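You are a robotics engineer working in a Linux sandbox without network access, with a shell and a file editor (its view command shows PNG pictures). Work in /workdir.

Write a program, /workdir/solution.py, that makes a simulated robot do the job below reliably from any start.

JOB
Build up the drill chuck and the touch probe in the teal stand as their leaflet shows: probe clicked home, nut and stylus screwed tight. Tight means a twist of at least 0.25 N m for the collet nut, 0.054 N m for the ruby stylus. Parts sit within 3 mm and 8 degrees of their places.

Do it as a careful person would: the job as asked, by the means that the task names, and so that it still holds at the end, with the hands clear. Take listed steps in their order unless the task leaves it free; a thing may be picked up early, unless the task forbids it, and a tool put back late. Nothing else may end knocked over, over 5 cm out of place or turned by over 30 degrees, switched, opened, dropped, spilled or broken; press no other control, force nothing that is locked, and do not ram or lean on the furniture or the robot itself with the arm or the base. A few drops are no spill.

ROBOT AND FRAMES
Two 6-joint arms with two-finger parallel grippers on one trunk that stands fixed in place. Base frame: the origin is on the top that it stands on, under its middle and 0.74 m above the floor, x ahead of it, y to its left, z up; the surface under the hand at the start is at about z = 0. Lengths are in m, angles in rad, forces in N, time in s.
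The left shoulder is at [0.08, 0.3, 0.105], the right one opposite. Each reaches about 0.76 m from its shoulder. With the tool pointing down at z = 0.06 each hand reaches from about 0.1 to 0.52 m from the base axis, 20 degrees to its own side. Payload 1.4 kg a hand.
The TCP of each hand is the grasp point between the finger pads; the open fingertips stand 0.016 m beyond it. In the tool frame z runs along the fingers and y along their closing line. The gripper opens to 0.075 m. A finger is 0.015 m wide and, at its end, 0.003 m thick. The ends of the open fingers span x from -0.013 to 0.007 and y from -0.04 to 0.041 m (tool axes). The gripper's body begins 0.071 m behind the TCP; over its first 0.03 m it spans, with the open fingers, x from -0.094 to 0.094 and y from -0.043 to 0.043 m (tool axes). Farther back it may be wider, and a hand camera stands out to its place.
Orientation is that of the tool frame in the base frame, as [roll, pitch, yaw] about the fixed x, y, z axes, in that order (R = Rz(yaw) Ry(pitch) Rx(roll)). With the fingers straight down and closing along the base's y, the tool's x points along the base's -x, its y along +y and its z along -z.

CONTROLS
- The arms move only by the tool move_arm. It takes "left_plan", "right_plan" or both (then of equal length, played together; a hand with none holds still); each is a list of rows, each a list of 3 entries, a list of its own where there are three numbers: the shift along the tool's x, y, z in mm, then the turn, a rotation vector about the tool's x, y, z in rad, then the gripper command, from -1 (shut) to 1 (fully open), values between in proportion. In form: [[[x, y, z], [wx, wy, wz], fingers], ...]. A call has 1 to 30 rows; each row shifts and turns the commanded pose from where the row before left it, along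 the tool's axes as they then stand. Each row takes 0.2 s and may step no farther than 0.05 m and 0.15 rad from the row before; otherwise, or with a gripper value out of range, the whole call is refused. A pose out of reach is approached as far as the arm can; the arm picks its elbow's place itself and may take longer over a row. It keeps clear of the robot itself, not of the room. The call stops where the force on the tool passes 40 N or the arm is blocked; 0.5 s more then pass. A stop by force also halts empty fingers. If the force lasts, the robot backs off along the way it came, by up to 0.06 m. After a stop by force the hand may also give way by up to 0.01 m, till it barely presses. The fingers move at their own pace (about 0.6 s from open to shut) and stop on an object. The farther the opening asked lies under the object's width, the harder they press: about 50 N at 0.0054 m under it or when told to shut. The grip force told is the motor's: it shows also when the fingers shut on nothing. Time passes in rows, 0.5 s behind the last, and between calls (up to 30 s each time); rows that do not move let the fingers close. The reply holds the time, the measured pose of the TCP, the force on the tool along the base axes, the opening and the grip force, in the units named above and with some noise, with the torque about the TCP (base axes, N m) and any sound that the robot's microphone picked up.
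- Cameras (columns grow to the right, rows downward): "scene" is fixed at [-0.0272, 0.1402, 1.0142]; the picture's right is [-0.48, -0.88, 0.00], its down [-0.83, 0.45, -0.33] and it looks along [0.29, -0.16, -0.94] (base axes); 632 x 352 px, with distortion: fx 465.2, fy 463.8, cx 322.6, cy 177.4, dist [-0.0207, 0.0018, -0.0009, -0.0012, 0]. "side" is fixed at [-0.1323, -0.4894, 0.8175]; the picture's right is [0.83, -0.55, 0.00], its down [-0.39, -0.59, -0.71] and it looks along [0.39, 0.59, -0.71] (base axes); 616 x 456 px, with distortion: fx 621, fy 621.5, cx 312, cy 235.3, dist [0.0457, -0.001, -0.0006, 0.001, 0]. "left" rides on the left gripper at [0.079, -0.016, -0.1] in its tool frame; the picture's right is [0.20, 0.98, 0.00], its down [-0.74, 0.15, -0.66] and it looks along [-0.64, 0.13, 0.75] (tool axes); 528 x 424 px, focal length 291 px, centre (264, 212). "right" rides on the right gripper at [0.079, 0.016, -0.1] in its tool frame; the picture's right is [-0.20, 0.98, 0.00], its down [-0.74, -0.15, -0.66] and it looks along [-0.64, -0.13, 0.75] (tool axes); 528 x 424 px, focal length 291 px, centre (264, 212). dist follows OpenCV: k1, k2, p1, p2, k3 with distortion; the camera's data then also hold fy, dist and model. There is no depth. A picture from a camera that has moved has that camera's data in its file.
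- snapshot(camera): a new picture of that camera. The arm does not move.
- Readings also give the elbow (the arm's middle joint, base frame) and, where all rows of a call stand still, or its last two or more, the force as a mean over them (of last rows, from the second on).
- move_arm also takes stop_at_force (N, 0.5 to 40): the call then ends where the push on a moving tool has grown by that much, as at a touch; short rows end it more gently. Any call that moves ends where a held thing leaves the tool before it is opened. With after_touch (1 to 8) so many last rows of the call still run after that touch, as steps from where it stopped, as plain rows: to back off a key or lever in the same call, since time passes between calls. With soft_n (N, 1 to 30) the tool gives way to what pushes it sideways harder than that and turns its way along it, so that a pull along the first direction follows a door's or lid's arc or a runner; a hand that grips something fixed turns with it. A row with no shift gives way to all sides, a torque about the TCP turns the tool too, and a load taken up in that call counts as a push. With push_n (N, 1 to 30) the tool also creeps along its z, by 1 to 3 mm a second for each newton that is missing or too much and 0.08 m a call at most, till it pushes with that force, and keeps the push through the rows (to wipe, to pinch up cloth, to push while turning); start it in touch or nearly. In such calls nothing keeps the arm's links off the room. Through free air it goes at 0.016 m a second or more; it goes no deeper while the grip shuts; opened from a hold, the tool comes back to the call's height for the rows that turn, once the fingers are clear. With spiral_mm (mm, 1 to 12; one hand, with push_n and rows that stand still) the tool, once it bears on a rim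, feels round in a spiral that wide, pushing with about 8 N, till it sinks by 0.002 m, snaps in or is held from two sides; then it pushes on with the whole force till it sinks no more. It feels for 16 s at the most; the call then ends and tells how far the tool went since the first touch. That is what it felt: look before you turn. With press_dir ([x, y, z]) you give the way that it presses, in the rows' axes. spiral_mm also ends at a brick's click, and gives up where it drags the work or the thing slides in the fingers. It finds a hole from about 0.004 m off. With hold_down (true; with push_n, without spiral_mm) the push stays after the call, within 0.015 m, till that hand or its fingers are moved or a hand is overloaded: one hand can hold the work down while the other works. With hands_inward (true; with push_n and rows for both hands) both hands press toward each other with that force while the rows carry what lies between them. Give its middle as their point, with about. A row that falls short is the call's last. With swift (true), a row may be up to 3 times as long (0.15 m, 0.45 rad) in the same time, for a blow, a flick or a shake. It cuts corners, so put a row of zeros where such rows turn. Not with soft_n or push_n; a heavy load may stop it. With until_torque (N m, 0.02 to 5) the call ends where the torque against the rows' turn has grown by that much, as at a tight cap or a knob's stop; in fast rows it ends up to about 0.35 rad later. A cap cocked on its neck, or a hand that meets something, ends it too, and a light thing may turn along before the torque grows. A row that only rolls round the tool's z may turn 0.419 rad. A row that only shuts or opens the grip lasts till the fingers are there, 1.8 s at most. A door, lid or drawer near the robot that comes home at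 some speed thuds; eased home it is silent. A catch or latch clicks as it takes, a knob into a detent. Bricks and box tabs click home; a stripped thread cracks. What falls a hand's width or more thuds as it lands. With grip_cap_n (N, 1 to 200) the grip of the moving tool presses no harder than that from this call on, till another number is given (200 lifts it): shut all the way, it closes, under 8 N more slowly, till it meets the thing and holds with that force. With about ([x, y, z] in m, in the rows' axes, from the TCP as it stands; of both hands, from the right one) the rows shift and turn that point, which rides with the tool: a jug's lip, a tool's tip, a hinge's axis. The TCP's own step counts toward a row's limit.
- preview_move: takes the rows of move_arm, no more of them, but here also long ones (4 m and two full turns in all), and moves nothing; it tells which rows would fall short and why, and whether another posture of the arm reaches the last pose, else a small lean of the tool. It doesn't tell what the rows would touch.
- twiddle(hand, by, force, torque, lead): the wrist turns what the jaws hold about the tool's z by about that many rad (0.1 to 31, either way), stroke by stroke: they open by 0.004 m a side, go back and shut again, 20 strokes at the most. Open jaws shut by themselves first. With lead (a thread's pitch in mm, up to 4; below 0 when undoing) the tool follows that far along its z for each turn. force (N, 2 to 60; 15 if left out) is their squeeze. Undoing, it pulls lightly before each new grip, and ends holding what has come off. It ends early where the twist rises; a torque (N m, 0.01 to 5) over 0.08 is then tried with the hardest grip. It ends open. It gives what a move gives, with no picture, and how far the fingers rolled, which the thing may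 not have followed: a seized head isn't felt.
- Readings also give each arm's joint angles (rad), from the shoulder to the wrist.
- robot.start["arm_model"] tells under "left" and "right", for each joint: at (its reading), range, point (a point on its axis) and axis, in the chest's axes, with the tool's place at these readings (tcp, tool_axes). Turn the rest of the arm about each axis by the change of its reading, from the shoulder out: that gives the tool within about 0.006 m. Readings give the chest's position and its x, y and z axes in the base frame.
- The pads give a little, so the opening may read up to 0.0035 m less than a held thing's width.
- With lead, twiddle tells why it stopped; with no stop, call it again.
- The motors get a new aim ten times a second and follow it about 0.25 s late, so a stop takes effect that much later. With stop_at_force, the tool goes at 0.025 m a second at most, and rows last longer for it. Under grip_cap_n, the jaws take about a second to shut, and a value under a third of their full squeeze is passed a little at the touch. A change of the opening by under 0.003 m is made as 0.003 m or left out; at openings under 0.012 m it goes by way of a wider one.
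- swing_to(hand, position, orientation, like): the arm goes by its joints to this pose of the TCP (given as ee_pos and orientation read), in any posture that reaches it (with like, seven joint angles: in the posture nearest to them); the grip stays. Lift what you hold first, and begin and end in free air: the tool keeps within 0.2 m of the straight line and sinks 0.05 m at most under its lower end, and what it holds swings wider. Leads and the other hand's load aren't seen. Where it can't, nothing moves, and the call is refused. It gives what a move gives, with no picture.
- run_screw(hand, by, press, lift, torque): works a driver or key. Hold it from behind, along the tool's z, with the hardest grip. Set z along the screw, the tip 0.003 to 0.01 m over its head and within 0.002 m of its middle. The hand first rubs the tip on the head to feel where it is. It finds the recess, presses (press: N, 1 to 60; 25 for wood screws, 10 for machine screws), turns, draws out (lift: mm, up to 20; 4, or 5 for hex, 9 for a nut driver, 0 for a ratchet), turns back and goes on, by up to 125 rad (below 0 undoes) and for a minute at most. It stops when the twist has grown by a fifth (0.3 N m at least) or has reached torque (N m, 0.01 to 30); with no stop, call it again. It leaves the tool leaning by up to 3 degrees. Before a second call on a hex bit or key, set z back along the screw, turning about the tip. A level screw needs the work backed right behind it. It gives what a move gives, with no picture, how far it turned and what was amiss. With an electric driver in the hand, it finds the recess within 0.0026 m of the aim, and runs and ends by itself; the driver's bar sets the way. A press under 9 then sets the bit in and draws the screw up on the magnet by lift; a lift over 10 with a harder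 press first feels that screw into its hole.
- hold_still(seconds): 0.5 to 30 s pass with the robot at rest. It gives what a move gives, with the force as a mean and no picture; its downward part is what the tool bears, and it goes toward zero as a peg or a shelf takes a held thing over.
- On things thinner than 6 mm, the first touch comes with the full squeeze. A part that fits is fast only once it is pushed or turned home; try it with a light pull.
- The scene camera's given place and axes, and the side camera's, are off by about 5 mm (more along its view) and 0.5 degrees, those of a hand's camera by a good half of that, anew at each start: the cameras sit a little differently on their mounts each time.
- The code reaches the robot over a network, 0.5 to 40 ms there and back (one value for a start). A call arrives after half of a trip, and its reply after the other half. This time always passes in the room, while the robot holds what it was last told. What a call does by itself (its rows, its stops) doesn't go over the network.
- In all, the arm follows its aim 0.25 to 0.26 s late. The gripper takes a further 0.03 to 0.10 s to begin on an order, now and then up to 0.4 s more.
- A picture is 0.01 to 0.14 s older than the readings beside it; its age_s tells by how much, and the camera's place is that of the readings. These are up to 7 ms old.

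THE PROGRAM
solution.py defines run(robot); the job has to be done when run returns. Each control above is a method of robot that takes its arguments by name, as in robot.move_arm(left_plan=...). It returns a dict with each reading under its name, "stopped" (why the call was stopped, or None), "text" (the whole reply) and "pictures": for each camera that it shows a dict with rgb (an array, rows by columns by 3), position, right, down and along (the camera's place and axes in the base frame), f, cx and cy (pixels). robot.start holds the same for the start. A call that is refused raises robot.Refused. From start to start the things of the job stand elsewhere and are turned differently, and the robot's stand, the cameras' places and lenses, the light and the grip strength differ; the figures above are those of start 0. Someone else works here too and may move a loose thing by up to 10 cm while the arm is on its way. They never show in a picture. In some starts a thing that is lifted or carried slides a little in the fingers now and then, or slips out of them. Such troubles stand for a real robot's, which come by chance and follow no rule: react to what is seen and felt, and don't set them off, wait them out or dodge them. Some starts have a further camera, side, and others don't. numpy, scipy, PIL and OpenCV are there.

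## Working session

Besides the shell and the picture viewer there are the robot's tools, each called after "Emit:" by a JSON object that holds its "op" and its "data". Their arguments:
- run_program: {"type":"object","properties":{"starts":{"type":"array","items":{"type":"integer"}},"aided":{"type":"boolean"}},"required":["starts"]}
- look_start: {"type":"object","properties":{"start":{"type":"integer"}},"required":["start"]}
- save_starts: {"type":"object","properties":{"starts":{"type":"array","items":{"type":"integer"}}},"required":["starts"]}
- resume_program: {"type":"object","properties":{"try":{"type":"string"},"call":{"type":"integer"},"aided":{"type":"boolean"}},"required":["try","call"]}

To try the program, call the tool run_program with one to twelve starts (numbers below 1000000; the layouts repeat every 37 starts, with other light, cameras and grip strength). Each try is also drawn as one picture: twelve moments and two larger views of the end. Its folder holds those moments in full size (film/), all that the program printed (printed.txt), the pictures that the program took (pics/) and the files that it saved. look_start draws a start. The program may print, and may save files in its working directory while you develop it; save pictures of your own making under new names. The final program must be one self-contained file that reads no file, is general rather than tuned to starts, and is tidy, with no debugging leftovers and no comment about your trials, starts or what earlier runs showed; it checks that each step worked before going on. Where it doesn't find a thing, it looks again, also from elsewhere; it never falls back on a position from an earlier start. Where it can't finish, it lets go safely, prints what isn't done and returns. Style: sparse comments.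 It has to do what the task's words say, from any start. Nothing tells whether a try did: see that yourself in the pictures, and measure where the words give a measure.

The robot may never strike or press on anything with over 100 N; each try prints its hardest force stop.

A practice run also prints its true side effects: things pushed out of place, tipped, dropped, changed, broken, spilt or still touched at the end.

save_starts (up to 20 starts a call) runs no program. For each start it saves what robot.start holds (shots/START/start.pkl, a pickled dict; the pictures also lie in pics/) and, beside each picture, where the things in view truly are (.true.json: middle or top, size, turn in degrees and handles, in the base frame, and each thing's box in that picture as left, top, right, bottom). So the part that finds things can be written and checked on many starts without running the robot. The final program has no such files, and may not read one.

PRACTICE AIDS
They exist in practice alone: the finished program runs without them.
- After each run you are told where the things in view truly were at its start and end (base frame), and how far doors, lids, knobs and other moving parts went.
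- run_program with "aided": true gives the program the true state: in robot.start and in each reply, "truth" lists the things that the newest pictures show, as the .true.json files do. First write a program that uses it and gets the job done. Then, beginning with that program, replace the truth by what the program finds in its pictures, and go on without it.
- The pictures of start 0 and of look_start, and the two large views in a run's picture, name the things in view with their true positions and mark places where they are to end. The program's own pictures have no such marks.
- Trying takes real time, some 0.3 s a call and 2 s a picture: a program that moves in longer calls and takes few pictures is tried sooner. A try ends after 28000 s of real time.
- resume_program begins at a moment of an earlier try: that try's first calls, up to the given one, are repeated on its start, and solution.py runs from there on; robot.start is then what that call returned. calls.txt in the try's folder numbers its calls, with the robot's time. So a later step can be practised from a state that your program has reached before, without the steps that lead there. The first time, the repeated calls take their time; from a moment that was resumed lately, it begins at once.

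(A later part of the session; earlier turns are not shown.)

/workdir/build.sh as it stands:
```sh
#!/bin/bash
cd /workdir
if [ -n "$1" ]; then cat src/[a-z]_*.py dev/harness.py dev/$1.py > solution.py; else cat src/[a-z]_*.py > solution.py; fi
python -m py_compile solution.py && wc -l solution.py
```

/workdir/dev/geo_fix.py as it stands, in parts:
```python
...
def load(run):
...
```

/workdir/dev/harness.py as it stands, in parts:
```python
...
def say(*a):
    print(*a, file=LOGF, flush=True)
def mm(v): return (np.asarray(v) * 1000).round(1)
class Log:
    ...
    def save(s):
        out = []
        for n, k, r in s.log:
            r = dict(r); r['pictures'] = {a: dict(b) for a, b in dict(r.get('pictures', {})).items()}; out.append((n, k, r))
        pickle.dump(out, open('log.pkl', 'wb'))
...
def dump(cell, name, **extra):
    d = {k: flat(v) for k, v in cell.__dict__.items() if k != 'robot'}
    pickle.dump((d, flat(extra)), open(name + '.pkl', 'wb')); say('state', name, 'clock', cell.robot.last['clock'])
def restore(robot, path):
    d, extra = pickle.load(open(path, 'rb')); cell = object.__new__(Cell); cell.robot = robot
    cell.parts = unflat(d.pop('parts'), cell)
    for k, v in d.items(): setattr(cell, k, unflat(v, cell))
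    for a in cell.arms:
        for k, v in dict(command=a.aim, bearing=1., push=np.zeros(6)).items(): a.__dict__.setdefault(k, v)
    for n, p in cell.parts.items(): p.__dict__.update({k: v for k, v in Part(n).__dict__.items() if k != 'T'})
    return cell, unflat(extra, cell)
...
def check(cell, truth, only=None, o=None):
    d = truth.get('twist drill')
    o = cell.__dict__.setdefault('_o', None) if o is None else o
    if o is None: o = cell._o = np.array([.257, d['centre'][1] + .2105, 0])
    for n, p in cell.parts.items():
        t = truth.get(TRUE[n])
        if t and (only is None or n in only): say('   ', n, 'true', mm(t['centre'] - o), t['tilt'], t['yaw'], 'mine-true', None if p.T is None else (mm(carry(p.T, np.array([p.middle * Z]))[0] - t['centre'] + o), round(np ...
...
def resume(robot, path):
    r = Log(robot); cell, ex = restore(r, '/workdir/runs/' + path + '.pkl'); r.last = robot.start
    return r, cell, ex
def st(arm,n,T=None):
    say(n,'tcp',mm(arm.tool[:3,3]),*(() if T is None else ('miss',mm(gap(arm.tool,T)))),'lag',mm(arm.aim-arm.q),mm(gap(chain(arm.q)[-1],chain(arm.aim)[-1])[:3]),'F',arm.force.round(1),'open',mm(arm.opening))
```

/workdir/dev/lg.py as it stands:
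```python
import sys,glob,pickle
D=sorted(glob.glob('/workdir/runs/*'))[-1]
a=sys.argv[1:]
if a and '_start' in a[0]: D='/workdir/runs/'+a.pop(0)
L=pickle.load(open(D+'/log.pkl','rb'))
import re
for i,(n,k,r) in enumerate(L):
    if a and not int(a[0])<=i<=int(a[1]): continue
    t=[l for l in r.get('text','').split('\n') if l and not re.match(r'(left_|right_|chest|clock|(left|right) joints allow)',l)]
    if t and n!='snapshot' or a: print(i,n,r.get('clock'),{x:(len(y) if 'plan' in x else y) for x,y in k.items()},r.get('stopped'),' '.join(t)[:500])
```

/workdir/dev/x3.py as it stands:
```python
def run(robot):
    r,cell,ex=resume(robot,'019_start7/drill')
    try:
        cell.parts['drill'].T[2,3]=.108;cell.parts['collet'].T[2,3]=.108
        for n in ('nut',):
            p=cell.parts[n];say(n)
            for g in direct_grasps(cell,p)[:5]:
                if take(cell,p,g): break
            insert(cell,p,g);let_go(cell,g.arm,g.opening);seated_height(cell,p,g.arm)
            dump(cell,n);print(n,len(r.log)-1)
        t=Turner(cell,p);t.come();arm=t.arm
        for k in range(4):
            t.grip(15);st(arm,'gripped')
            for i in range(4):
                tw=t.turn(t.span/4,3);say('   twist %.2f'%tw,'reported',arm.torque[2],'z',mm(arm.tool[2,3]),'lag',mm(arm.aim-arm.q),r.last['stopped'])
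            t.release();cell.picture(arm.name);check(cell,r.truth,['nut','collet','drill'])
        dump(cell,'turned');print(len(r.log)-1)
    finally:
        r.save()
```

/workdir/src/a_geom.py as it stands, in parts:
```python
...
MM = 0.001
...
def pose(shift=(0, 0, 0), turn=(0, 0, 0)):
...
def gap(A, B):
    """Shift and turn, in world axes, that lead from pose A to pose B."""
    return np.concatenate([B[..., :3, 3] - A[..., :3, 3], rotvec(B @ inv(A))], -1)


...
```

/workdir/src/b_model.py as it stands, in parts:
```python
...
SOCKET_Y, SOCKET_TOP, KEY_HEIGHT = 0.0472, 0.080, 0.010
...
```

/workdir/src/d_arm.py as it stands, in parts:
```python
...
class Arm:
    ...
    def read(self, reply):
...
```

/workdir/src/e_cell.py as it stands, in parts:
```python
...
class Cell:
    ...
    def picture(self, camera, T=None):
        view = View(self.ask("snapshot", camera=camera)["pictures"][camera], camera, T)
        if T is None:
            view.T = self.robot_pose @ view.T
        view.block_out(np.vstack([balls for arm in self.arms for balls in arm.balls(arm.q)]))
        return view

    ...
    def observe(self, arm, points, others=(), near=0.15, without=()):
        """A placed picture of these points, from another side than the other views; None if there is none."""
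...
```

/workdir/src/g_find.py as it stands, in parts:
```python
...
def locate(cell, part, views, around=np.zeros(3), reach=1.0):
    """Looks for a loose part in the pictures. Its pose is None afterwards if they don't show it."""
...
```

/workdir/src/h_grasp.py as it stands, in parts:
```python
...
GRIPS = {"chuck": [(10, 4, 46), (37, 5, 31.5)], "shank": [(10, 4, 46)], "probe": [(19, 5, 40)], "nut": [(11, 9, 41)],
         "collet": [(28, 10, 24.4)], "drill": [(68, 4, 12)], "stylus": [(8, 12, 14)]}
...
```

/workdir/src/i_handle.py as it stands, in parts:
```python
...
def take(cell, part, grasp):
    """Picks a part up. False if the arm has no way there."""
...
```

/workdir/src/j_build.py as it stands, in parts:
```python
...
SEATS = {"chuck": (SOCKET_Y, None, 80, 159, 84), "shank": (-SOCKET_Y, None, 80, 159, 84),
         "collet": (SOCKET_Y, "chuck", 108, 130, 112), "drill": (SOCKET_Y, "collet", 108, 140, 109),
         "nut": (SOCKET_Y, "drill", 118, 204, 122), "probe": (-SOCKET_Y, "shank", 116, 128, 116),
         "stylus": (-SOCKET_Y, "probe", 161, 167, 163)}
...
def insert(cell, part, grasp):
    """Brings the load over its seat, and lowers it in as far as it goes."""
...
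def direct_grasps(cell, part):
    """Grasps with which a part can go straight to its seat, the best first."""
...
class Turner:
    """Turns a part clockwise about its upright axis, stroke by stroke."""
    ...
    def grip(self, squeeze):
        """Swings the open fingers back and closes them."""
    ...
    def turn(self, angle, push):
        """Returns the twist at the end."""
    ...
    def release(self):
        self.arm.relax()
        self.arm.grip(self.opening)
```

View /workdir/runs/020_start7/take_nut.jpg

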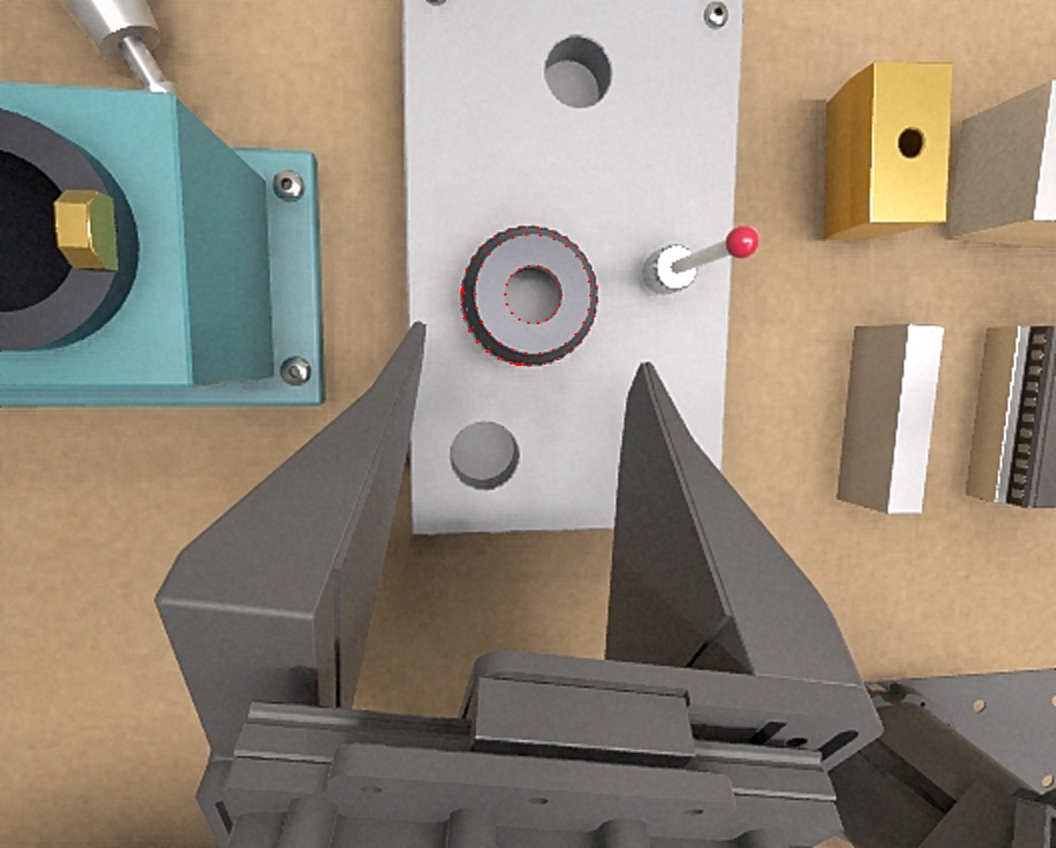

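```bash
cd /workdir; python - <<'E'
s=open('dev/x3.py').read()
s=s.replace("""            for g in direct_grasps(cell,p)[:5]:
                if take(cell,p,g): break
""","""            for k in range(4):
                if k==2: GRIPS['nut']=[(9,6,41)]
                try:
                    for g in direct_grasps(cell,p)[:5]:
                        if take(cell,p,g): break
                    break
                except Mishap as e:
                    say(e);g.arm.load=None;check(cell,r.truth,['nut'])
                    views=[cell.observe(g.arm,np.array([[0,-.16,.03]]))]
                    locate(cell,p,views);check(cell,r.truth,['nut'])
""")
open('dev/x3.py','w').write(s)
E
./build.sh x3
```

```text
1603 solution.py
```

Emit:
{"op": "resume_program", "data": {"try": "019_start7", "call": 262, "aided": true}}

```text
start 7: the program ran to its end; ended at 561 s after 143 calls; force stops 0; side effects: none; picture: runs/021_start7/film.png
truly, at the start (base frame, m): collet chuck middle [0.123, 0.165, 0.022], turned -162.0 degrees; gold collet middle [0.175, -0.013, 0.016], turned -99.0 degrees; twist drill middle [0.199, -0.19, 0.052], turned -90.0 degrees; probe shank middle [0.352, -0.011, 0.02], turned 27.0 degrees; collet nut middle [0.251, -0.143, 0.032], turned -82.0 degrees; touch probe middle [0.346, 0.11, 0.02], turned -102.0 degrees; ruby stylus middle [0.261, -0.19, 0.047], turned -90.0 degrees; brass wedge middle [0.303, -0.269, 0.016], turned -87.0 degrees; aluminium billet middle [0.301, -0.35, 0.018], turned -2.0 degrees; sliding jaw middle [0.21, -0.288, 0.011], turned -92.0 degrees; fixed jaw middle [0.21, -0.352, 0.011], turned -92.0 degrees; leaflet middle [0.514, -0.53, 0.133], turned -90.0 degrees; leaflet middle [0.525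, 0.006, 0.133], turned -92.0 degrees; aluminium billet middle [0.301, -0.71, 0.018], turned 2.0 degrees
truly, at the end (base frame, m): collet chuck middle [0.257, 0.067, 0.071], turned -92.0 degrees; gold collet middle [0.257, 0.067, 0.124], turned -65.0 degrees; twist drill middle [0.257, 0.067, 0.156], turned -86.0 degrees; probe shank middle [0.352, -0.011, 0.02], turned 27.0 degrees; collet nut middle [0.257, 0.067, 0.136], turned -5.0 degrees; touch probe middle [0.346, 0.11, 0.02], turned -102.0 degrees; ruby stylus middle [0.261, -0.19, 0.047], turned -90.0 degrees; leaflet middle [0.525, 0.006, 0.133], turned -92.0 degrees; fixed jaw middle [0.21, -0.352, 0.011], turned -92.0 degrees; aluminium billet middle [0.301, -0.35, 0.018], turned -2.0 degrees; sliding jaw middle [0.21, -0.288, 0.011], turned -92.0 degrees; brass wedge middle [0.303, -0.269, 0.016], turned -87.0 degrees; leaflet middle [0.514, -0.53, 0.133], turned -90.0 degrees; fixed jaw middle [0.21, -0.708, 0.011], turned 92.0 degrees; aluminium billet middle [0.301, -0.71, 0.018], turned 2.0 degrees; sliding jaw middle [0.21, -0.772, 0.011], turned 92.0 degrees
nut 80
143
```

```bash
cd /workdir; cat runs/021_start7/dev.txt | cut -c1-200; python dev/lg.py | tail -20
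```

```text
nut
  take nut left -35.0 4.4 True 0.95 [-0.2  0.2  1.   0.3 -0.5  0. ]
  at tcp [  -8.6 -163.1   41.3] miss [-0.7  0.1  0.  -3.4  2.1  3.3] lag [ -1.6   7.9   5.1 -10.8  -5.8  -1.7] [-1.4 -0.8 -5.1] F [-1.   3.7  0.7] open 52.8
  shut tcp [  -8.5 -163.5   40.2] miss [-0.7  0.5  1.2 -2.7  1.7  6.8] lag [-2.   7.6  0.7 -3.  -4.5  2.6] [-1.4 -0.4 -4. ] F [-0.1  2.9  0.1] open 41.1
  hold nut True 0.93 [ 0.3  0.   1.4 -0.3 -3.2  0. ]
  hold nut True 0.88 [ 0.   0.   0.2  0.4 -1.7  0. ]
  host 0.62 [-0.  -0.   0.2 -1.1  0.2  0. ]
  sight 3 0.86 [ 0.3  0.3 -1.7  1.1 -2.7  0. ]
    nut true [ -1.   47.5 227. ] 0 -172.0 mine-true (array([0.4, 0.6, 0.4]), 0)
  hover tcp [  0.7  49.6 226.8] miss [-0.3 -0.2  0.3 -1.6 -4.5 -3. ] lag [-1.7 -5.8 12.2 -9.   5.5  8.3] [-0.3  0.4 -2.4] F [-0.1  0.6 -3.9] open 41.1
  host 0.67 [-0.   0.  -0.  -0.1 -0.5 -0. ]
  sight 2 0.87 [-0.3 -0.3 -0.  -0.5  1.4  0. ]
    nut true [  1.   46.5 217. ] 0 -171.0 mine-true (array([-0.5,  0.6,  0.9]), 0)
     low [ 0.1  0.  81.1] [-1.4  2.3] 0.1 [ 2.5 -0.8  1.3]
     low [ 0.8 -0.  77.7] [ 0.1 -0.4] 0 [ 1.6 -0.5 -0.3]
     low [ 1.4  0.4 74.4] [ 3.  -0.9] 0 [ 3.2 -2.2  1. ]
     low [ 1.5  0.1 71.5] [ 4.6 -1.4] 0.1 [ 1.6  0.3 -0.2]
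     low [ 1.6  0.3 68.8] [ 4.5 -1.4] 0.4 [ 1.5  0.9 -0.1]
     low [ 1.5  0.2 65.6] [ 4.4 -1.5] 0.1 [ 1.9  0.9 -0.9]
     low [ 0.9 -0.  63.7] [ 1.5 -0.9] 1.3 [4.1 0.7 1.9]
     low [ 1.   0.1 60.4] [ 2.9 -1.2] 0.9 [-0.2  0.4 -0.7]
     low [ 1.   0.1 56.7] [ 4.4 -1.6] 0.2 [-2.3  1.7 -2.9]
     low [ 0.8  0.1 54.1] [ 2.8 -1.3] 0.7 [ 0.4 -0.8 -0.3]
     low [ 0.6  0.3 51.1] [ 2.9 -1.3] 0.7 [ 1.5 -0.5 -0.7]
     low [ 0.4 -0.3 48.1] [3.3 0.6] 0.7 [2.3 1.  0. ]
     low [ 0.  -0.4 45.3] [3.2 0.6] 0.8 [5.5 0.5 2.9]
     low [-0.2 -0.6 41.6] [4.7 0.1] 0.1 [ 2.4 -0.4  0.3]
     low [ 0.4 -0.7 39.6] [1.5 0.8] 1.2 [ 1.5  0.  -1. ]
     low [-0.2 -0.1 35.8] [ 3.  -1.4] 0.3 [0.9 0.  0.7]
     low [ 0.1 -0.4 33.8] [1.1 1.1] 1.3 [ 2.7 -0.8  1.5]
     low [-0.4  0.  30.7] [ 4.5 -1.7] 1.2 [ 0.4 -0.4  0.2]
     low [-0.7 -0.1 27.4] [3.3 0.5] 0.9 [ 1.5  0.4 -1.2]
     low [-0.1 -0.4 24.7] [-0.   1.1] 1.2 [0.5 0.2 0.4]
     low [-0.  -0.6 21.9] [-0.8  1.2] 1.4 [3.5 0.9 1.8]
     low [-0.3 -1.3 18.8] [-1.5  2.2] 1.4 [3.2 1.1 0.3]
     low [-0.1 -1.  16.8] [-1.9  2.5] 2.3 [-1.3 -0.9  1.5]
     low [-0.1 -1.4 13.6] [-3.3  3.7] 2.2 [-0.3  0.7  0.5]
     low [-0.2 -1.9 10.6] [-5.2  3.8] 2.2 [0.  1.3 0. ]
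     low [ 0.1 -2.   8.3] [-5.2  3.8] 2.9 [0.2 0.4 0. ]
     low [ 0.2 -2.2  8.3] [-5.5  5. ] 5.8 [0.9 2.1 3.2]
  left 8.3
  seated True 0.9 [  0.1  47.3 129.3] [-2.7  1.6]
    nut true [  0.   46.5 138. ] 0 -171.0 mine-true (array([0. , 0.9, 2.8]), 0)
state nut clock 465.1
   opt left 0.0 -10.0
   opt left 10.0 120.0
   opt left 18.0 140.0
   opt left 26.0 140.0
   opt left 34.0 140.0
   opt left 42.0 140.0
   opt left 50.0 120.0
   opt right 0.0 -10.0
   opt right 10.0 -10.0
   opt right 18.0 80.0
   opt right 26.0 110.0
   opt right 34.0 120.0
   opt right 42.0 130.0
   opt right 50.0 130.0
gripped tcp [ -4.4  45.8 146.4] lag [-3.  -2.2  1.7 -1.2 -0.4  0.5] [-0.9 -0.5  0.2] F [ 1.  -1.7  0.5] open 41.4
   twist 0.25 reported 0.11 z 146.0 lag [ 2.1 -8.3  6.4 -7.4 -6.2 -8.9] None
   twist 0.16 reported 0.1 z 145.7 lag [  4.3  -4.7   1.6  -2.4  -8.8 -10.4] None
   twist 0.12 reported 0.15 z 145.0 lag [ 3.5 -0.9 -5.2  3.8 -5.8 -5.3] None
   twist 0.12 reported 0.14 z 145.1 lag [ 1.4 -0.9 -4.8  0.4 -2.8 -6.1] None
    nut true [  0.   46.5 137. ] 0 51.0 mine-true (array([0. , 0.9, 3.8]), 0)
    collet true [  0.   46.5 124. ] 0 -64.0 mine-true (array([-0.2,  0.4, -0. ]), 0)
    drill true [  0.   46.5 156. ] 0 -86.0 mine-true (array([0.1, 0.4, 0.2]), 0)
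gripped tcp [ -5.3  45.2 147.2] lag [ 0.7  0.   0.4 -0.6 -0.1 -0.8] [ 0.2  0.1 -0.1] F [-0.2  0.9 -0.6] open 40.5
   twist 0.33 reported 0.13 z 146.8 lag [  2.4  -8.2   7.1 -10.5  -5.1 -16.2] None
   twist 0.26 reported 0.14 z 146.7 lag [ 10.3  -1.   -0.6  -1.9 -13.6 -16.7] None
   twist 0.22 reported 0.08 z 146.5 lag [  4.9   2.5  -5.4   4.2  -9.7 -10.8] None
   twist 0.20 reported 0.11 z 146.1 lag [  8.7  -1.4  -2.3   1.8 -15.3 -14.1] None
    nut true [  0.   46.5 137. ] 0 -89.0 mine-true (array([0. , 0.9, 3.8]), 0)
    collet true [  0.   46.5 124. ] 0 -64.0 mine-true (array([-0.2,  0.4, -0. ]), 0)
    drill true [  0.   46.5 156. ] 0 -86.0 mine-true (array([0.1, 0.4, 0.2]), 0)
gripped tcp [ -5.9  44.6 146.7] lag [ 3.4 -0.2 -0.1 -0.6 -0.5 -3.5] [0.8 0.6 0.1] F [ 0.8  0.1 -0.4] open 41.7
   twist 0.37 reported 0.1 z 146.4 lag [  9.6  -7.5   5.9  -9.1 -12.3 -16.9] None
   twist 0.18 reported 0.1 z 146.3 lag [  6.5  -2.9   0.6  -1.3 -13.8 -10.6] None
   twist 0.20 reported 0.14 z 146.0 lag [  4.9   1.   -4.8   5.5  -9.7 -10.2] None
   twist 0.17 reported 0.07 z 145.6 lag [  6.7  -1.5  -3.4   4.2  -8.5 -10.3] None
    nut true [  0.   46.5 136. ] 0 131.0 mine-true (array([0. , 0.9, 4.8]), 0)
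    collet true [  0.   46.5 124. ] 0 -65.0 mine-true (array([-0.2,  0.4, -0. ]), 0)
    drill true [  0.   46.5 156. ] 0 -86.0 mine-true (array([0.1, 0.4, 0.2]), 0)
gripped tcp [ -4.8  44.8 147. ] lag [ 2.  -0.5  0.6 -0.7  0.8 -1.2] [0.6 0.5 0. ] F [-0.2  0.7 -1.3] open 41.4
   twist 0.25 reported 0.12 z 146.7 lag [  8.7  -0.9  -1.   -2.4 -14.2 -17.5] None
   twist 0.24 reported 0.12 z 146.4 lag [  9.4  -3.5   1.3  -3.1 -17.2 -14.2] None
   twist 0.33 reported 0.1 z 146.0 lag [  9.1   1.7  -6.    6.1 -18.8 -18.6] None
   twist 0.24 reported 0.05 z 145.2 lag [  5.3  -2.   -5.4   6.6 -10.8 -14.6] None
    nut true [  0.   46.5 136. ] 0 -5.0 mine-true (array([0. , 0.9, 4.8]), 0)
    collet true [  0.   46.5 124. ] 0 -65.0 mine-true (array([-0.2,  0.4, -0. ]), 0)
    drill true [  0.   46.5 156. ] 0 -86.0 mine-true (array([0.1, 0.4, 0.2]), 0)
state turned clock 560.7
0 start 361.6 {} None taken
```

```bash
cd /workdir; cat > dev/x4.py <<'E'
def run(robot):
    r,cell,ex=resume(robot,'021_start7/turned')
    try:
        p=cell.parts['nut'];p.T[2,3]=.124
        t=Turner(cell,p);arm=t.arm;t.roll=-t.span/2
        tight=0
        for k in range(16):
            t.grip(15);st(arm,'gripped')
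            out=[]
            for i in range(8):
                tw=t.turn(t.span/8,2);out.append('%.2f/%.2f'%(tw,arm.torque[2]))
                if r.last['stopped']: say(r.last['stopped'])
                if tw>.6: tight+=1;break
            say('   ',*out)
            t.release();cell.picture(arm.name);check(cell,r.truth,['nut'])
            p.T[2,3]=r.truth['collet nut']['centre'][2]-.012
            if 'sound' in cell.heard or 'crack' in cell.heard: say('HEARD',cell.heard[-1500:])
            cell.heard=''
            if tight>1: break
        dump(cell,'turned');print(len(r.log)-1)
    finally:
        r.save()
E
./build.sh x4
```

```text
1598 solution.py
```

Emit:
{"op": "resume_program", "data": {"try": "021_start7", "call": 405, "aided": true}}

```text
start 7: the program ran to its end; ended at 936 s after 262 calls; force stops 0; side effects: none; picture: runs/022_start7/film.png
truly, at the start (base frame, m): collet chuck middle [0.123, 0.165, 0.022], turned -162.0 degrees; gold collet middle [0.175, -0.013, 0.016], turned -99.0 degrees; twist drill middle [0.199, -0.19, 0.052], turned -90.0 degrees; probe shank middle [0.352, -0.011, 0.02], turned 27.0 degrees; collet nut middle [0.251, -0.143, 0.032], turned -82.0 degrees; touch probe middle [0.346, 0.11, 0.02], turned -102.0 degrees; ruby stylus middle [0.261, -0.19, 0.047], turned -90.0 degrees; brass wedge middle [0.303, -0.269, 0.016], turned -87.0 degrees; aluminium billet middle [0.301, -0.35, 0.018], turned -2.0 degrees; sliding jaw middle [0.21, -0.288, 0.011], turned -92.0 degrees; fixed jaw middle [0.21, -0.352, 0.011], turned -92.0 degrees; leaflet middle [0.514, -0.53, 0.133], turned -90.0 degrees; leaflet middle [0.525, 0.006, 0.133], turned -92.0 degrees; aluminium billet middle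 [0.301, -0.71, 0.018], turned 2.0 degrees
truly, at the end (base frame, m): collet chuck middle [0.257, 0.067, 0.071], turned -92.0 degrees; gold collet middle [0.257, 0.067, 0.124], turned -65.0 degrees; twist drill middle [0.257, 0.067, 0.156], turned -115.0 degrees; probe shank middle [0.352, -0.011, 0.02], turned 27.0 degrees; collet nut middle [0.257, 0.067, 0.133], turned 165.0 degrees; touch probe middle [0.346, 0.11, 0.02], turned -102.0 degrees; ruby stylus middle [0.261, -0.19, 0.047], turned -90.0 degrees; leaflet middle [0.525, 0.006, 0.133], turned -92.0 degrees; fixed jaw middle [0.21, -0.352, 0.011], turned -92.0 degrees; aluminium billet middle [0.301, -0.35, 0.018], turned -2.0 degrees; sliding jaw middle [0.21, -0.288, 0.011], turned -92.0 degrees; brass wedge middle [0.303, -0.269, 0.016], turned -87.0 degrees; leaflet middle [0.514, -0.53, 0.133], turned -90.0 degrees; fixed jaw middle [0.21, -0.708, 0.011], turned 92.0 degrees; aluminium billet middle [0.301, -0.71, 0.018], turned 2.0 degrees; sliding jaw middle [0.21, -0.772, 0.011], turned 92.0 degrees
262
```

```bash
cd /workdir; cat runs/022_start7/dev.txt | cut -c1-200; python - <<'E'
import pickle
L=pickle.load(open('runs/022_start7/log.pkl','rb'))
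print(L[-3][2].keys()); print(L[-4][2]['text'])
print([t for t in L[-1][2]['truth'] if 'nut' in t['name']])
E
```

```text
   opt left 0.0 -10.0
   opt left 10.0 140.0
   opt left 18.0 140.0
   opt left 26.0 140.0
   opt left 34.0 140.0
   opt left 42.0 140.0
   opt left 50.0 130.0
   opt right 0.0 -10.0
   opt right 10.0 -10.0
   opt right 18.0 90.0
   opt right 26.0 120.0
   opt right 34.0 120.0
   opt right 42.0 130.0
   opt right 50.0 130.0
gripped tcp [ -5.   45.1 142.2] lag [ 3.9  0.3 -1.1  0.8  0.   0.1] [1.  0.7 0.2] F [-0.6  1.   0.9] open 41.1
    0.21/0.11 0.19/0.10 0.17/0.09 0.17/0.14 0.15/0.07 0.22/0.14 0.19/0.00 0.19/-0.01
    nut true [  0.   46.5 135. ] 0 -145.0 mine-true (array([0. , 0.9, 0.5]), 0)
gripped tcp [ -3.4  45.4 141.9] lag [ 1.9  0.3  0.1 -0.6 -0.2 -1.9] [ 0.5  0.3 -0.1] F [-0.8  1.1 -3. ] open 41.7
    0.21/0.09 0.16/0.11 0.17/0.11 0.13/0.13 0.18/0.16 0.18/0.10 0.19/0.06 0.16/0.09
    nut true [  0.   46.5 135. ] 0 77.0 mine-true (array([ 0. ,  0.9, -0.5]), 0)
gripped tcp [ -3.4  45.5 141. ] lag [ 3.7 -1.2  2.6 -3.7 -1.1 -2.9] [ 0.9  0.5 -0.3] F [-1.5  3.1  0. ] open 40.8
    0.23/0.04 0.15/0.12 0.12/0.09 0.15/0.10 0.14/0.07 0.15/0.13 0.14/0.08 0.21/0.09
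    nut true [  0.   46.5 134. ] 0 -60.0 mine-true (array([0. , 0.9, 0.5]), 0)
gripped tcp [ -3.3  45.5 140.9] lag [ 1.3 -4.2  6.3 -5.6  0.8  0.1] [ 0.3  0.5 -0.4] F [-0.3  0.6 -3. ] open 41.4
    0.20/0.12 0.21/0.12 0.21/0.07 0.14/0.14 0.17/0.13 0.15/0.04 0.29/0.33 0.19/0.16
    nut true [  0.   46.5 133. ] 0 177.0 mine-true (array([0. , 0.9, 0.5]), 0)
gripped tcp [ -4.   45.6 139.5] lag [ 3.2 -1.   2.1 -3.3 -1.1 -3.5] [ 0.8  0.4 -0.2] F [-0.6  2.3 -4.4] open 41.4
    0.28/0.14 0.38/0.35 0.17/0.02 0.42/0.28 0.24/0.16 0.31/0.14 0.17/-0.02 0.16/0.20
    nut true [  0.   46.5 133. ] 0 173.0 mine-true (array([ 0. ,  0.9, -0.5]), 0)
gripped tcp [ -4.5  45.1 139.3] lag [ 3.   2.  -1.3  1.1  3.9  0.1] [ 1.3  0.9 -0.3] F [-1.   3.3 -0.2] open 40.8
    0.31/0.20 0.47/0.31 0.18/0.24 0.37/0.30 0.18/0.05 0.30/0.25 0.38/0.24 0.27/0.24
    nut true [  0.   46.5 133. ] 0 170.0 mine-true (array([ 0. ,  0.9, -0.5]), 0)
gripped tcp [ -4.2  45.2 139.8] lag [ 2.7  0.5 -0.1  1.6  2.9 -0.6] [ 0.8  1.1 -0.2] F [ 2.4 -1.4  1.7] open 40.5
    0.40/0.37 0.38/0.28 0.28/0.30 0.41/0.34 0.17/0.15 0.29/0.26 0.21/0.15 0.22/0.21
    nut true [  0.   46.5 133. ] 0 169.0 mine-true (array([ 0. ,  0.9, -0.5]), 0)
gripped tcp [ -3.7  45.6 139.1] lag [-0.1  0.4 -0.3  1.1  2.6  0.1] [ 0.2  0.4 -0.1] F [-0.1 -0.3  0.9] open 40.5
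    0.29/0.24 0.30/0.29 0.31/0.20 0.38/0.33 0.23/0.27 0.33/0.33 0.21/0.19 0.25/0.33
    nut true [  0.   46.5 133. ] 0 168.0 mine-true (array([ 0. ,  0.9, -0.5]), 0)
gripped tcp [ -4.   44.8 139.3] lag [ 3.3 -0.8  0.8  1.7  4.   0.7] [ 0.9  1.5 -0.1] F [ 1.3 -1.2  0.4] open 40.5
    0.29/0.25 0.33/0.30 0.24/0.25 0.40/0.33 0.16/0.16 0.36/0.29 0.11/0.04 0.28/0.21
    nut true [  0.   46.5 133. ] 0 168.0 mine-true (array([ 0. ,  0.9, -0.5]), 0)
gripped tcp [ -4.   45.2 139.2] lag [0.3 0.4 0.  0.5 3.7 1.6] [ 0.5  0.5 -0.2] F [ 0.8 -1.  -0.1] open 40.5
    0.41/0.30 0.31/0.26 0.27/0.34 0.42/0.42 0.19/0.11 0.40/0.46 0.17/0.11 0.30/0.27
    nut true [  0.   46.5 133. ] 0 167.0 mine-true (array([ 0. ,  0.9, -0.5]), 0)
gripped tcp [ -4.3  45.7 139.7] lag [ 0.4  0.5  0.9 -0.8  1.4  0.6] [ 0.3  0.2 -0.4] F [ 0.4  0.1 -2.5] open 40.8
    0.35/0.29 0.23/0.24 0.26/0.21 0.42/0.33 0.16/0.25 0.34/0.32 0.15/0.16 0.22/0.27
    nut true [  0.   46.5 133. ] 0 167.0 mine-true (array([ 0. ,  0.9, -0.5]), 0)
gripped tcp [ -3.7  45.8 139.5] lag [ 3.7 -1.8  2.1 -1.8  3.8 -0.1] [ 1.3  1.2 -0.1] F [-0.4  1.7 -1.2] open 40.8
stopped in row 4 (left hand): the held thing left the tool; the commanded pose is now the measured one
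    0.36/0.34 0.22/0.19 0.32/0.28 0.34/0.32 0.13/0.14 0.13/0.10 0.11/0.22 -0.00/0.03
    nut true [  0.   46.5 133. ] 0 168.0 mine-true (array([ 0. ,  0.9, -0.5]), 0)
gripped tcp [ -3.9  45.  139.8] lag [-0.8  1.2 -1.7  1.9  4.8 -0.3] [ 0.4  0.4 -0. ] F [-0.1  1.1  0.6] open 40.8
    0.38/0.29 0.24/0.19 0.46/0.34 0.40/0.36 0.29/0.25 0.40/0.43 0.14/0.12 0.45/0.24
    nut true [  0.   46.5 133. ] 0 166.0 mine-true (array([ 0. ,  0.9, -0.5]), 0)
gripped tcp [ -4.6  45.1 139.6] lag [-0.8 -1.1  0.3  1.9  5.8  0.5] [0.2 0.9 0.1] F [-0.1  0.5  1.9] open 40.8
    0.41/0.34 0.17/0.12 0.30/0.24 0.34/0.35 0.31/0.26 0.39/0.32 0.21/0.23 0.34/0.32
    nut true [  0.   46.5 133. ] 0 166.0 mine-true (array([ 0. ,  0.9, -0.5]), 0)
gripped tcp [ -4.7  44.7 139.5] lag [ 2.7  0.1  0.1  0.   7.5 -1.2] [ 1.6  1.4 -0.2] F [ 0.8 -0.3  1. ] open 40.8
    0.45/0.28 0.21/0.15 0.33/0.22 0.32/0.33 0.26/0.22 0.42/0.39 0.18/0.14 0.33/0.32
    nut true [  0.   46.5 133. ] 0 165.0 mine-true (array([ 0. ,  0.9, -0.5]), 0)
gripped tcp [ -4.3  45.2 139.4] lag [-0.6 -1.2  1.8 -0.4  7.7  0.2] [ 0.6  1.  -0.3] F [ 1.8 -2.7  2.4] open 41.1
    0.40/0.48 0.21/0.09 0.38/0.38 0.33/0.31 0.16/0.14 0.43/0.47 0.15/0.10 0.47/0.31
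    nut true [  0.   46.5 133. ] 0 165.0 mine-true (array([ 0. ,  0.9, -0.5]), 0)
state turned clock 935.9
dict_keys(['stopped', 'text', 'clock', 'left_ee_pos', 'left_orientation', 'left_contact_force', 'left_wrist_torque', 'left_opening', 'left_grasp_force', 'left_joint angles', 'left_elbow', 'right_ee_pos', 'right_orientation', 'right_contact_force', 'right_wrist_torque', 'right_opening', 'right_grasp_force', 'right_joint angles', 'right_elbow', "left joints allow a turn about the tool's z of", 'chest position', 'chest axes', 'truth', 'pictures'])
clock: 934.4
left_ee_pos: [0.2521, 0.0573, 0.1446]
left_orientation: [3.103, 0.25, 1.084]
left_contact_force: [0.3, -0.2, 3.1]
left_wrist_torque: [-0.02, -0.1, 0.31]
left_opening: 0.0417
left_grasp_force: 14.7
left_joint angles: [0.915, 0.087, 0.0, 1.637, 1.278, 1.36, -1.124]
left_elbow: [0.086, 0.2659, 0.368]
right_ee_pos: [0.213, -0.4264, 0.2934]
right_orientation: [3.135, 0.795, 2.438]
right_contact_force: [-1.1, -0.7, 0.1]
right_wrist_torque: [0.0, 0.01, 0.0]
right_opening: 0.036
right_grasp_force: 0.1
right_joint angles: [-0.693, -0.6, 0.0, 1.672, 1.274, 1.571, 0.007]
right_elbow: [-0.039, -0.218, 0.323]
left joints allow a turn about the tool's z of: [0.873, -3.491]
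chest position: [-0.0, -0.0, 0.1051]
chest axes: [[1.0, 0.0, 0.0], [0.0, 1.0, 0.0], [0.0, 0.0, 1.0]]
[{'name': 'collet nut', 'centre': [0.257, 0.067, 0.133], 'size': [0.041, 0.041, 0.023], 'yaw': 165.0, 'tilt': 0, 'foot_top_z': [0.122, 0.145]}]
```

```bash
cd /workdir; cat > dev/x4.py <<'E'
def run(robot):
    r,cell,ex=resume(robot,'022_start7/turned')
    try:
        p=cell.parts['nut']
        t=Turner(cell,p);arm=t.arm;t.roll=-t.span/2;t.span/=2
        t.grip(200);st(arm,'gripped');T0=arm.tool
        for i in range(28):
            tw=t.turn(.04,0);cell.picture(arm.name)
            say('cmd %.0f tool %.1f lag %.2f read %.2f'%(np.degrees(.04*(i+1)),-np.degrees(gap(T0,arm.tool)[5]),tw,arm.torque[2]),r.truth['collet nut']['yaw'],r.truth['collet chuck']['yaw'],mm(arm.opening),r.last['stopped'],[l for l in r.last['text'].split('\n') if 'ound' in l or 'crack' in l or 'hear' in l])
        t.release();cell.picture(arm.name);check(cell,r.truth,['nut','chuck'])
    finally:
        r.save()
E
./build.sh x4
```

```text
1588 solution.py
```

Emit:
{"op": "resume_program", "data": {"try": "022_start7", "call": 667, "aided": true}}

```text
start 7: the program ran to its end; ended at 971 s after 64 calls; force stops 0; side effects: none; picture: runs/023_start7/film.png
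truly, at the start (base frame, m): collet chuck middle [0.123, 0.165, 0.022], turned -162.0 degrees; gold collet middle [0.175, -0.013, 0.016], turned -99.0 degrees; twist drill middle [0.199, -0.19, 0.052], turned -90.0 degrees; probe shank middle [0.352, -0.011, 0.02], turned 27.0 degrees; collet nut middle [0.251, -0.143, 0.032], turned -82.0 degrees; touch probe middle [0.346, 0.11, 0.02], turned -102.0 degrees; ruby stylus middle [0.261, -0.19, 0.047], turned -90.0 degrees; brass wedge middle [0.303, -0.269, 0.016], turned -87.0 degrees; aluminium billet middle [0.301, -0.35, 0.018], turned -2.0 degrees; sliding jaw middle [0.21, -0.288, 0.011], turned -92.0 degrees; fixed jaw middle [0.21, -0.352, 0.011], turned -92.0 degrees; leaflet middle [0.514, -0.53, 0.133], turned -90.0 degrees; leaflet middle [0.525, 0.006, 0.133], turned -92.0 degrees; aluminium billet middle [0.301, -0.71, 0.018], turned 2.0 degrees
truly, at the end (base frame, m): collet chuck middle [0.257, 0.067, 0.071], turned -92.0 degrees; twist drill middle [0.257, 0.067, 0.156], turned -115.0 degrees; probe shank middle [0.352, -0.011, 0.02], turned 27.0 degrees; collet nut middle [0.257, 0.067, 0.133], turned 156.0 degrees; touch probe middle [0.346, 0.11, 0.02], turned -102.0 degrees; ruby stylus middle [0.261, -0.19, 0.047], turned -90.0 degrees; leaflet middle [0.525, 0.006, 0.133], turned -92.0 degrees; fixed jaw middle [0.21, -0.352, 0.011], turned -92.0 degrees; aluminium billet middle [0.301, -0.35, 0.018], turned -2.0 degrees; sliding jaw middle [0.21, -0.288, 0.011], turned -92.0 degrees; brass wedge middle [0.303, -0.269, 0.016], turned -87.0 degrees; leaflet middle [0.514, -0.53, 0.133], turned -90.0 degrees; fixed jaw middle [0.21, -0.708, 0.011], turned 92.0 degrees; aluminium billet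 middle [0.301, -0.71, 0.018], turned 2.0 degrees; sliding jaw middle [0.21, -0.772, 0.011], turned 92.0 degrees
```

```bash
cd /workdir; grep -v opt runs/023_start7/dev.txt | cut -c1-200
```

```text
gripped tcp [ -5.9  47.6 138.6] lag [ 4.9  0.7 -0.   1.2 -1.6 -5.5] [ 0.9  1.2 -0.3] F [1.7 0.3 0.8] open 40.2
cmd 2 tool 0.5 lag 0.60 read 0.37 165.0 -92.0 40.2 None []
cmd 5 tool 0.9 lag 0.93 read 0.89 165.0 -92.0 40.2 None []
cmd 7 tool 2.2 lag 1.20 read 0.82 164.0 -92.0 40.2 None []
cmd 9 tool 4.0 lag 1.41 read 0.96 162.0 -92.0 40.2 None []
cmd 11 tool 5.8 lag 1.44 read 1.03 161.0 -92.0 40.2 None []
cmd 14 tool 7.8 lag 1.36 read 1.19 160.0 -92.0 40.5 None []
cmd 16 tool 10.1 lag 1.25 read 0.99 160.0 -92.0 40.8 None []
cmd 18 tool 12.6 lag 1.19 read 0.97 160.0 -92.0 40.8 None []
cmd 21 tool 15.6 lag 1.08 read 0.91 159.0 -92.0 41.1 None []
cmd 23 tool 18.3 lag 0.97 read 0.75 159.0 -92.0 41.1 None []
cmd 25 tool 21.2 lag 0.81 read 0.72 159.0 -92.0 41.4 None []
cmd 28 tool 23.7 lag 0.73 read 0.66 159.0 -92.0 41.1 None []
cmd 30 tool 26.7 lag 0.65 read 0.62 159.0 -92.0 41.1 None []
cmd 32 tool 29.4 lag 0.58 read 0.42 159.0 -92.0 40.8 None []
cmd 34 tool 32.8 lag 0.36 read 0.27 159.0 -92.0 40.5 None []
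cmd 37 tool 34.7 lag 0.45 read 0.42 159.0 -92.0 40.2 None []
cmd 39 tool 35.1 lag 0.77 read 0.85 159.0 -92.0 40.2 None []
cmd 41 tool 36.0 lag 1.07 read 0.94 159.0 -92.0 40.2 None []
cmd 44 tool 37.7 lag 1.29 read 0.97 159.0 -92.0 40.2 None []
cmd 46 tool 38.9 lag 1.50 read 1.11 158.0 -92.0 40.2 None []
cmd 48 tool 40.8 lag 1.52 read 1.58 157.0 -92.0 40.2 None []
cmd 50 tool 43.7 lag 1.40 read 1.16 156.0 -92.0 40.5 None []
cmd 53 tool 47.0 lag 1.28 read 0.90 156.0 -92.0 40.8 None []
cmd 55 tool 50.1 lag 1.03 read 0.78 156.0 -92.0 41.1 None []
cmd 57 tool 53.2 lag 0.90 read 0.81 156.0 -92.0 41.4 None []
cmd 60 tool 56.2 lag 0.84 read 0.57 156.0 -92.0 41.1 None []
cmd 62 tool 59.4 lag 0.57 read 0.46 156.0 -92.0 41.1 None []
cmd 64 tool 62.1 lag 0.66 read 0.45 156.0 -92.0 40.8 None []
    chuck true [ 0.  46.5 71. ] 0 -92.0 mine-true (array([-0.2,  0.4, -0.2]), 0)
    nut true [  0.   46.5 133. ] 0 156.0 mine-true (array([ 0. ,  0.9, -0.5]), 0)
```

```bash
cd /workdir; cat dev/lib.py dev/t8.py dev/t9.py dev/lay.py; cat > dev/o1.py <<'E'
import sys; sys.path.insert(0,'dev')
from lib import *
cell,ex=restore(None,'runs/022_start7/turned.pkl')
cell.parts['shank'].T
for n in ('shank','probe','stylus'):
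    p=cell.parts[n];print(n,mm(p.T[:3,3]),p.T[:3,2])
    for g in direct_grasps(cell,p)[:6]: print('  ',g.arm.name,np.degrees(g.lean).round(),mm(g.room))
    p.T=pose([0,-SOCKET_Y,SEATS[n][2]*MM])
E
python dev/o1.py
```

```text
import sys,glob,pickle,json,time,os
for f in sorted(glob.glob('/workdir/src/[a-z]_*.py')): exec(compile(open(f).read(),f,'exec'))
np.set_printoptions(precision=4,suppress=True,linewidth=200)
LAY=pickle.load(open('/workdir/dev/layouts.pkl','rb'))
def origin(start): return np.array([.257,[t for t in LAY[start%37] if t['name']=='twist drill'][0]['centre'][1]+.2105,0])
def draw(v,pts=(),sc=2,col=(0,0,255),im=None,gamma=.8):
    if im is None: im=cv2.resize((255*(v.rgb[...,::-1]/255)**gamma).astype(np.uint8),None,fx=sc,fy=sc,interpolation=cv2.INTER_CUBIC)
    if len(pts):
        for x,y in v.project(np.asarray(pts)[:,:3]): cv2.circle(im,(int(round(((x+.5)*sc-.5)*16)),int(round(((y+.5)*sc-.5)*16))),14,col,-1,cv2.LINE_AA,4)
    return im
def mont(ims,cols,name='/workdir/tmp/m.png'):
    h=max(i.shape[0] for i in ims);w=max(i.shape[1] for i in ims)
    ims=[cv2.copyMakeBorder(i,0,h-i.shape[0],0,w-i.shape[1],cv2.BORDER_CONSTANT) for i in ims]
    while len(ims)%cols: ims.append(ims[0]*0)
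    cv2.imwrite(name,np.vstack([np.hstack(ims[r:r+cols]) for r in range(0,len(ims),cols)]))
def shot(i): return pickle.load(open(f'/workdir/shots/{i}/start.pkl','rb'))
exec(open('/workdir/dev/harness.py').read().replace("open('dev.txt', 'w')",'sys.stdout'))
exec(open('/workdir/dev/lib.py').read())
def layout(st,rnd):
    cell,ex=BASE
    o=origin(st);cell.robot_pose=pose(-o);cell.furniture[0].T=cell.keep_out[0].T=cell.robot_pose
    for a in cell.arms: a.errors=USUAL.copy();a.bias=np.eye(4)
    for t in LAY[st]:
        for n,p in cell.parts.items():
            if TRUE[n]==t['name']:
                c=np.array(t['centre'])-o;T=spin(Z,np.radians(t['yaw']))@spin(Y,np.radians(t['tilt']));T[:3,3]=c-p.middle*T[:3,2];p.T=T
                if t['tilt']>10: T[2,3]=p.at_rest(c[0],c[1],0.,np.radians(t['tilt']))[2,3]
    L=sorted([t for t in LAY[st] if t['name']=='leaflet'],key=lambda t:-t['centre'][1])
    for f,t in zip(cell.furniture[2:],L): f.T=pose((np.array(t['centre'])-o)*[1,1,0])@spin(Z,np.radians(t['yaw']+90))@pose([-.099,0,0])@spin(Y,PI/6)
    return cell
BASE=restore(None,'/workdir/runs/012_start7/base.pkl')
SEAT={'chuck':(.0472,.081,.085),'shank':(-.0472,.081,.085),'probe':(-.0472,.116,.025),'collet':(.0472,.104,.04),'drill':(.0472,.094,.05),'nut':(.0472,.118,.08),'stylus':(-.0472,.161,.02)}
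if __name__=='__main__':
  leans=np.radians([0,15,25,35,45,52,58,65,72,80,90,-25,-35,-45,-52,-58,-65,-72,-80,-90])
  for st in range(37):
    cell=layout(st,0);s='%2d '%st;t0=time.time()
    for n in ('chuck','shank','collet','drill','nut','probe','stylus'):
        p=cell.parts[n];y,z,up=SEAT[n];best=(-1,)
        for arm,(along,depth,w) in [(a,np.array(g)*MM) for a in cell.arms for g in GRIPS[n]]:
            G=grip_pose(ROLLS[None],leans[:,None],along,depth)
            pr,above=pick_room(cell,arm,p,G,w+.012)
            sr=room_along(cell,arm,np.array([pose([0,y,z+u])@G for u in (.006*(n=='collet'),up,up/2)]),w+.01,(p,))
            sc=np.minimum(pr.max(1),sr.max(1));i=sc.argmax()
            best=max(best,(sc[i],arm.name[0],np.degrees(leans[i])))
        s+='%s %5.1f %s%4d | '%(n[:2],best[0]*1000,best[1],best[2]) if best[0]>0 else '%s   NONE     | '%n[:2]
        p.T=pose([0,y,z])
    print(s,round(time.time()-t0))
__name__='x';exec(open('/workdir/dev/t8.py').read())
leans=np.radians([0,15,30,45,55,65,75,90,105,115,125,135,150,165,180]);leans=np.r_[leans,-leans[1:-1]]
GRIPS['chuck'].append((-20,4,28));GRIPS['shank'].append((-20,4,28))
for st in range(37):
    cell=layout(st,0);s='%2d '%st
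    for n in ('chuck','shank','probe','collet'):
        p=cell.parts[n];s+=n[:2]
        for g in GRIPS[n]:
            along,depth,w=np.array(g)*MM;best=(-1,'-',0)
            for arm in cell.arms:
                pr,above=pick_room(cell,arm,p,grip_pose(ROLLS[None],leans[:,None],along,depth),w+.012)
                i=pr.max(1).argmax();best=max(best,(pr.max(),arm.name[0],np.degrees(leans[i])))
            s+=' %5.1f %s%4d,'%(max(best[0]*1000,-99),best[1],best[2])
        s+=' | ';p.T=pose([0,*SEAT[n][:2]])
    print(s)
exec(open('/workdir/dev/lib.py').read())
for i in range(37):
    o=origin(i);d={t['name']:t for t in LAY[i]}
    s='%2d y%4d '%(i,o[1]*1000)
    for n in ('chuck','shank','probe','collet','nut'):
        t=d.get(TRUE[n])
        if t: c=(np.array(t['centre'])-o)*1000; s+='%s %4d %4d %2d t%3d y%4d | '%(n[:2],*c,t['tilt'],t['yaw'])
    print(s)
print(LAY[0][0])
shank [109.7 -23.7  21.1] [0.8865 0.4521 0.0991]
probe [ 92.9 106.3  19.7] [-0.2074 -0.9783  0.0032]
   left 90.0 3.4
   left -80.0 2.2
   right -65.0 1.0
   right -58.0 0.6
   right -72.0 0.7
   left -72.0 0.2
stylus [   4.2 -210.7   20.9] [-0.0032  0.0039  1.    ]
   right 15.0 3.2
   right -25.0 5.0
   left -25.0 4.9
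   left -35.0 4.8
   right -35.0 4.9
   right 25.0 2.0
```

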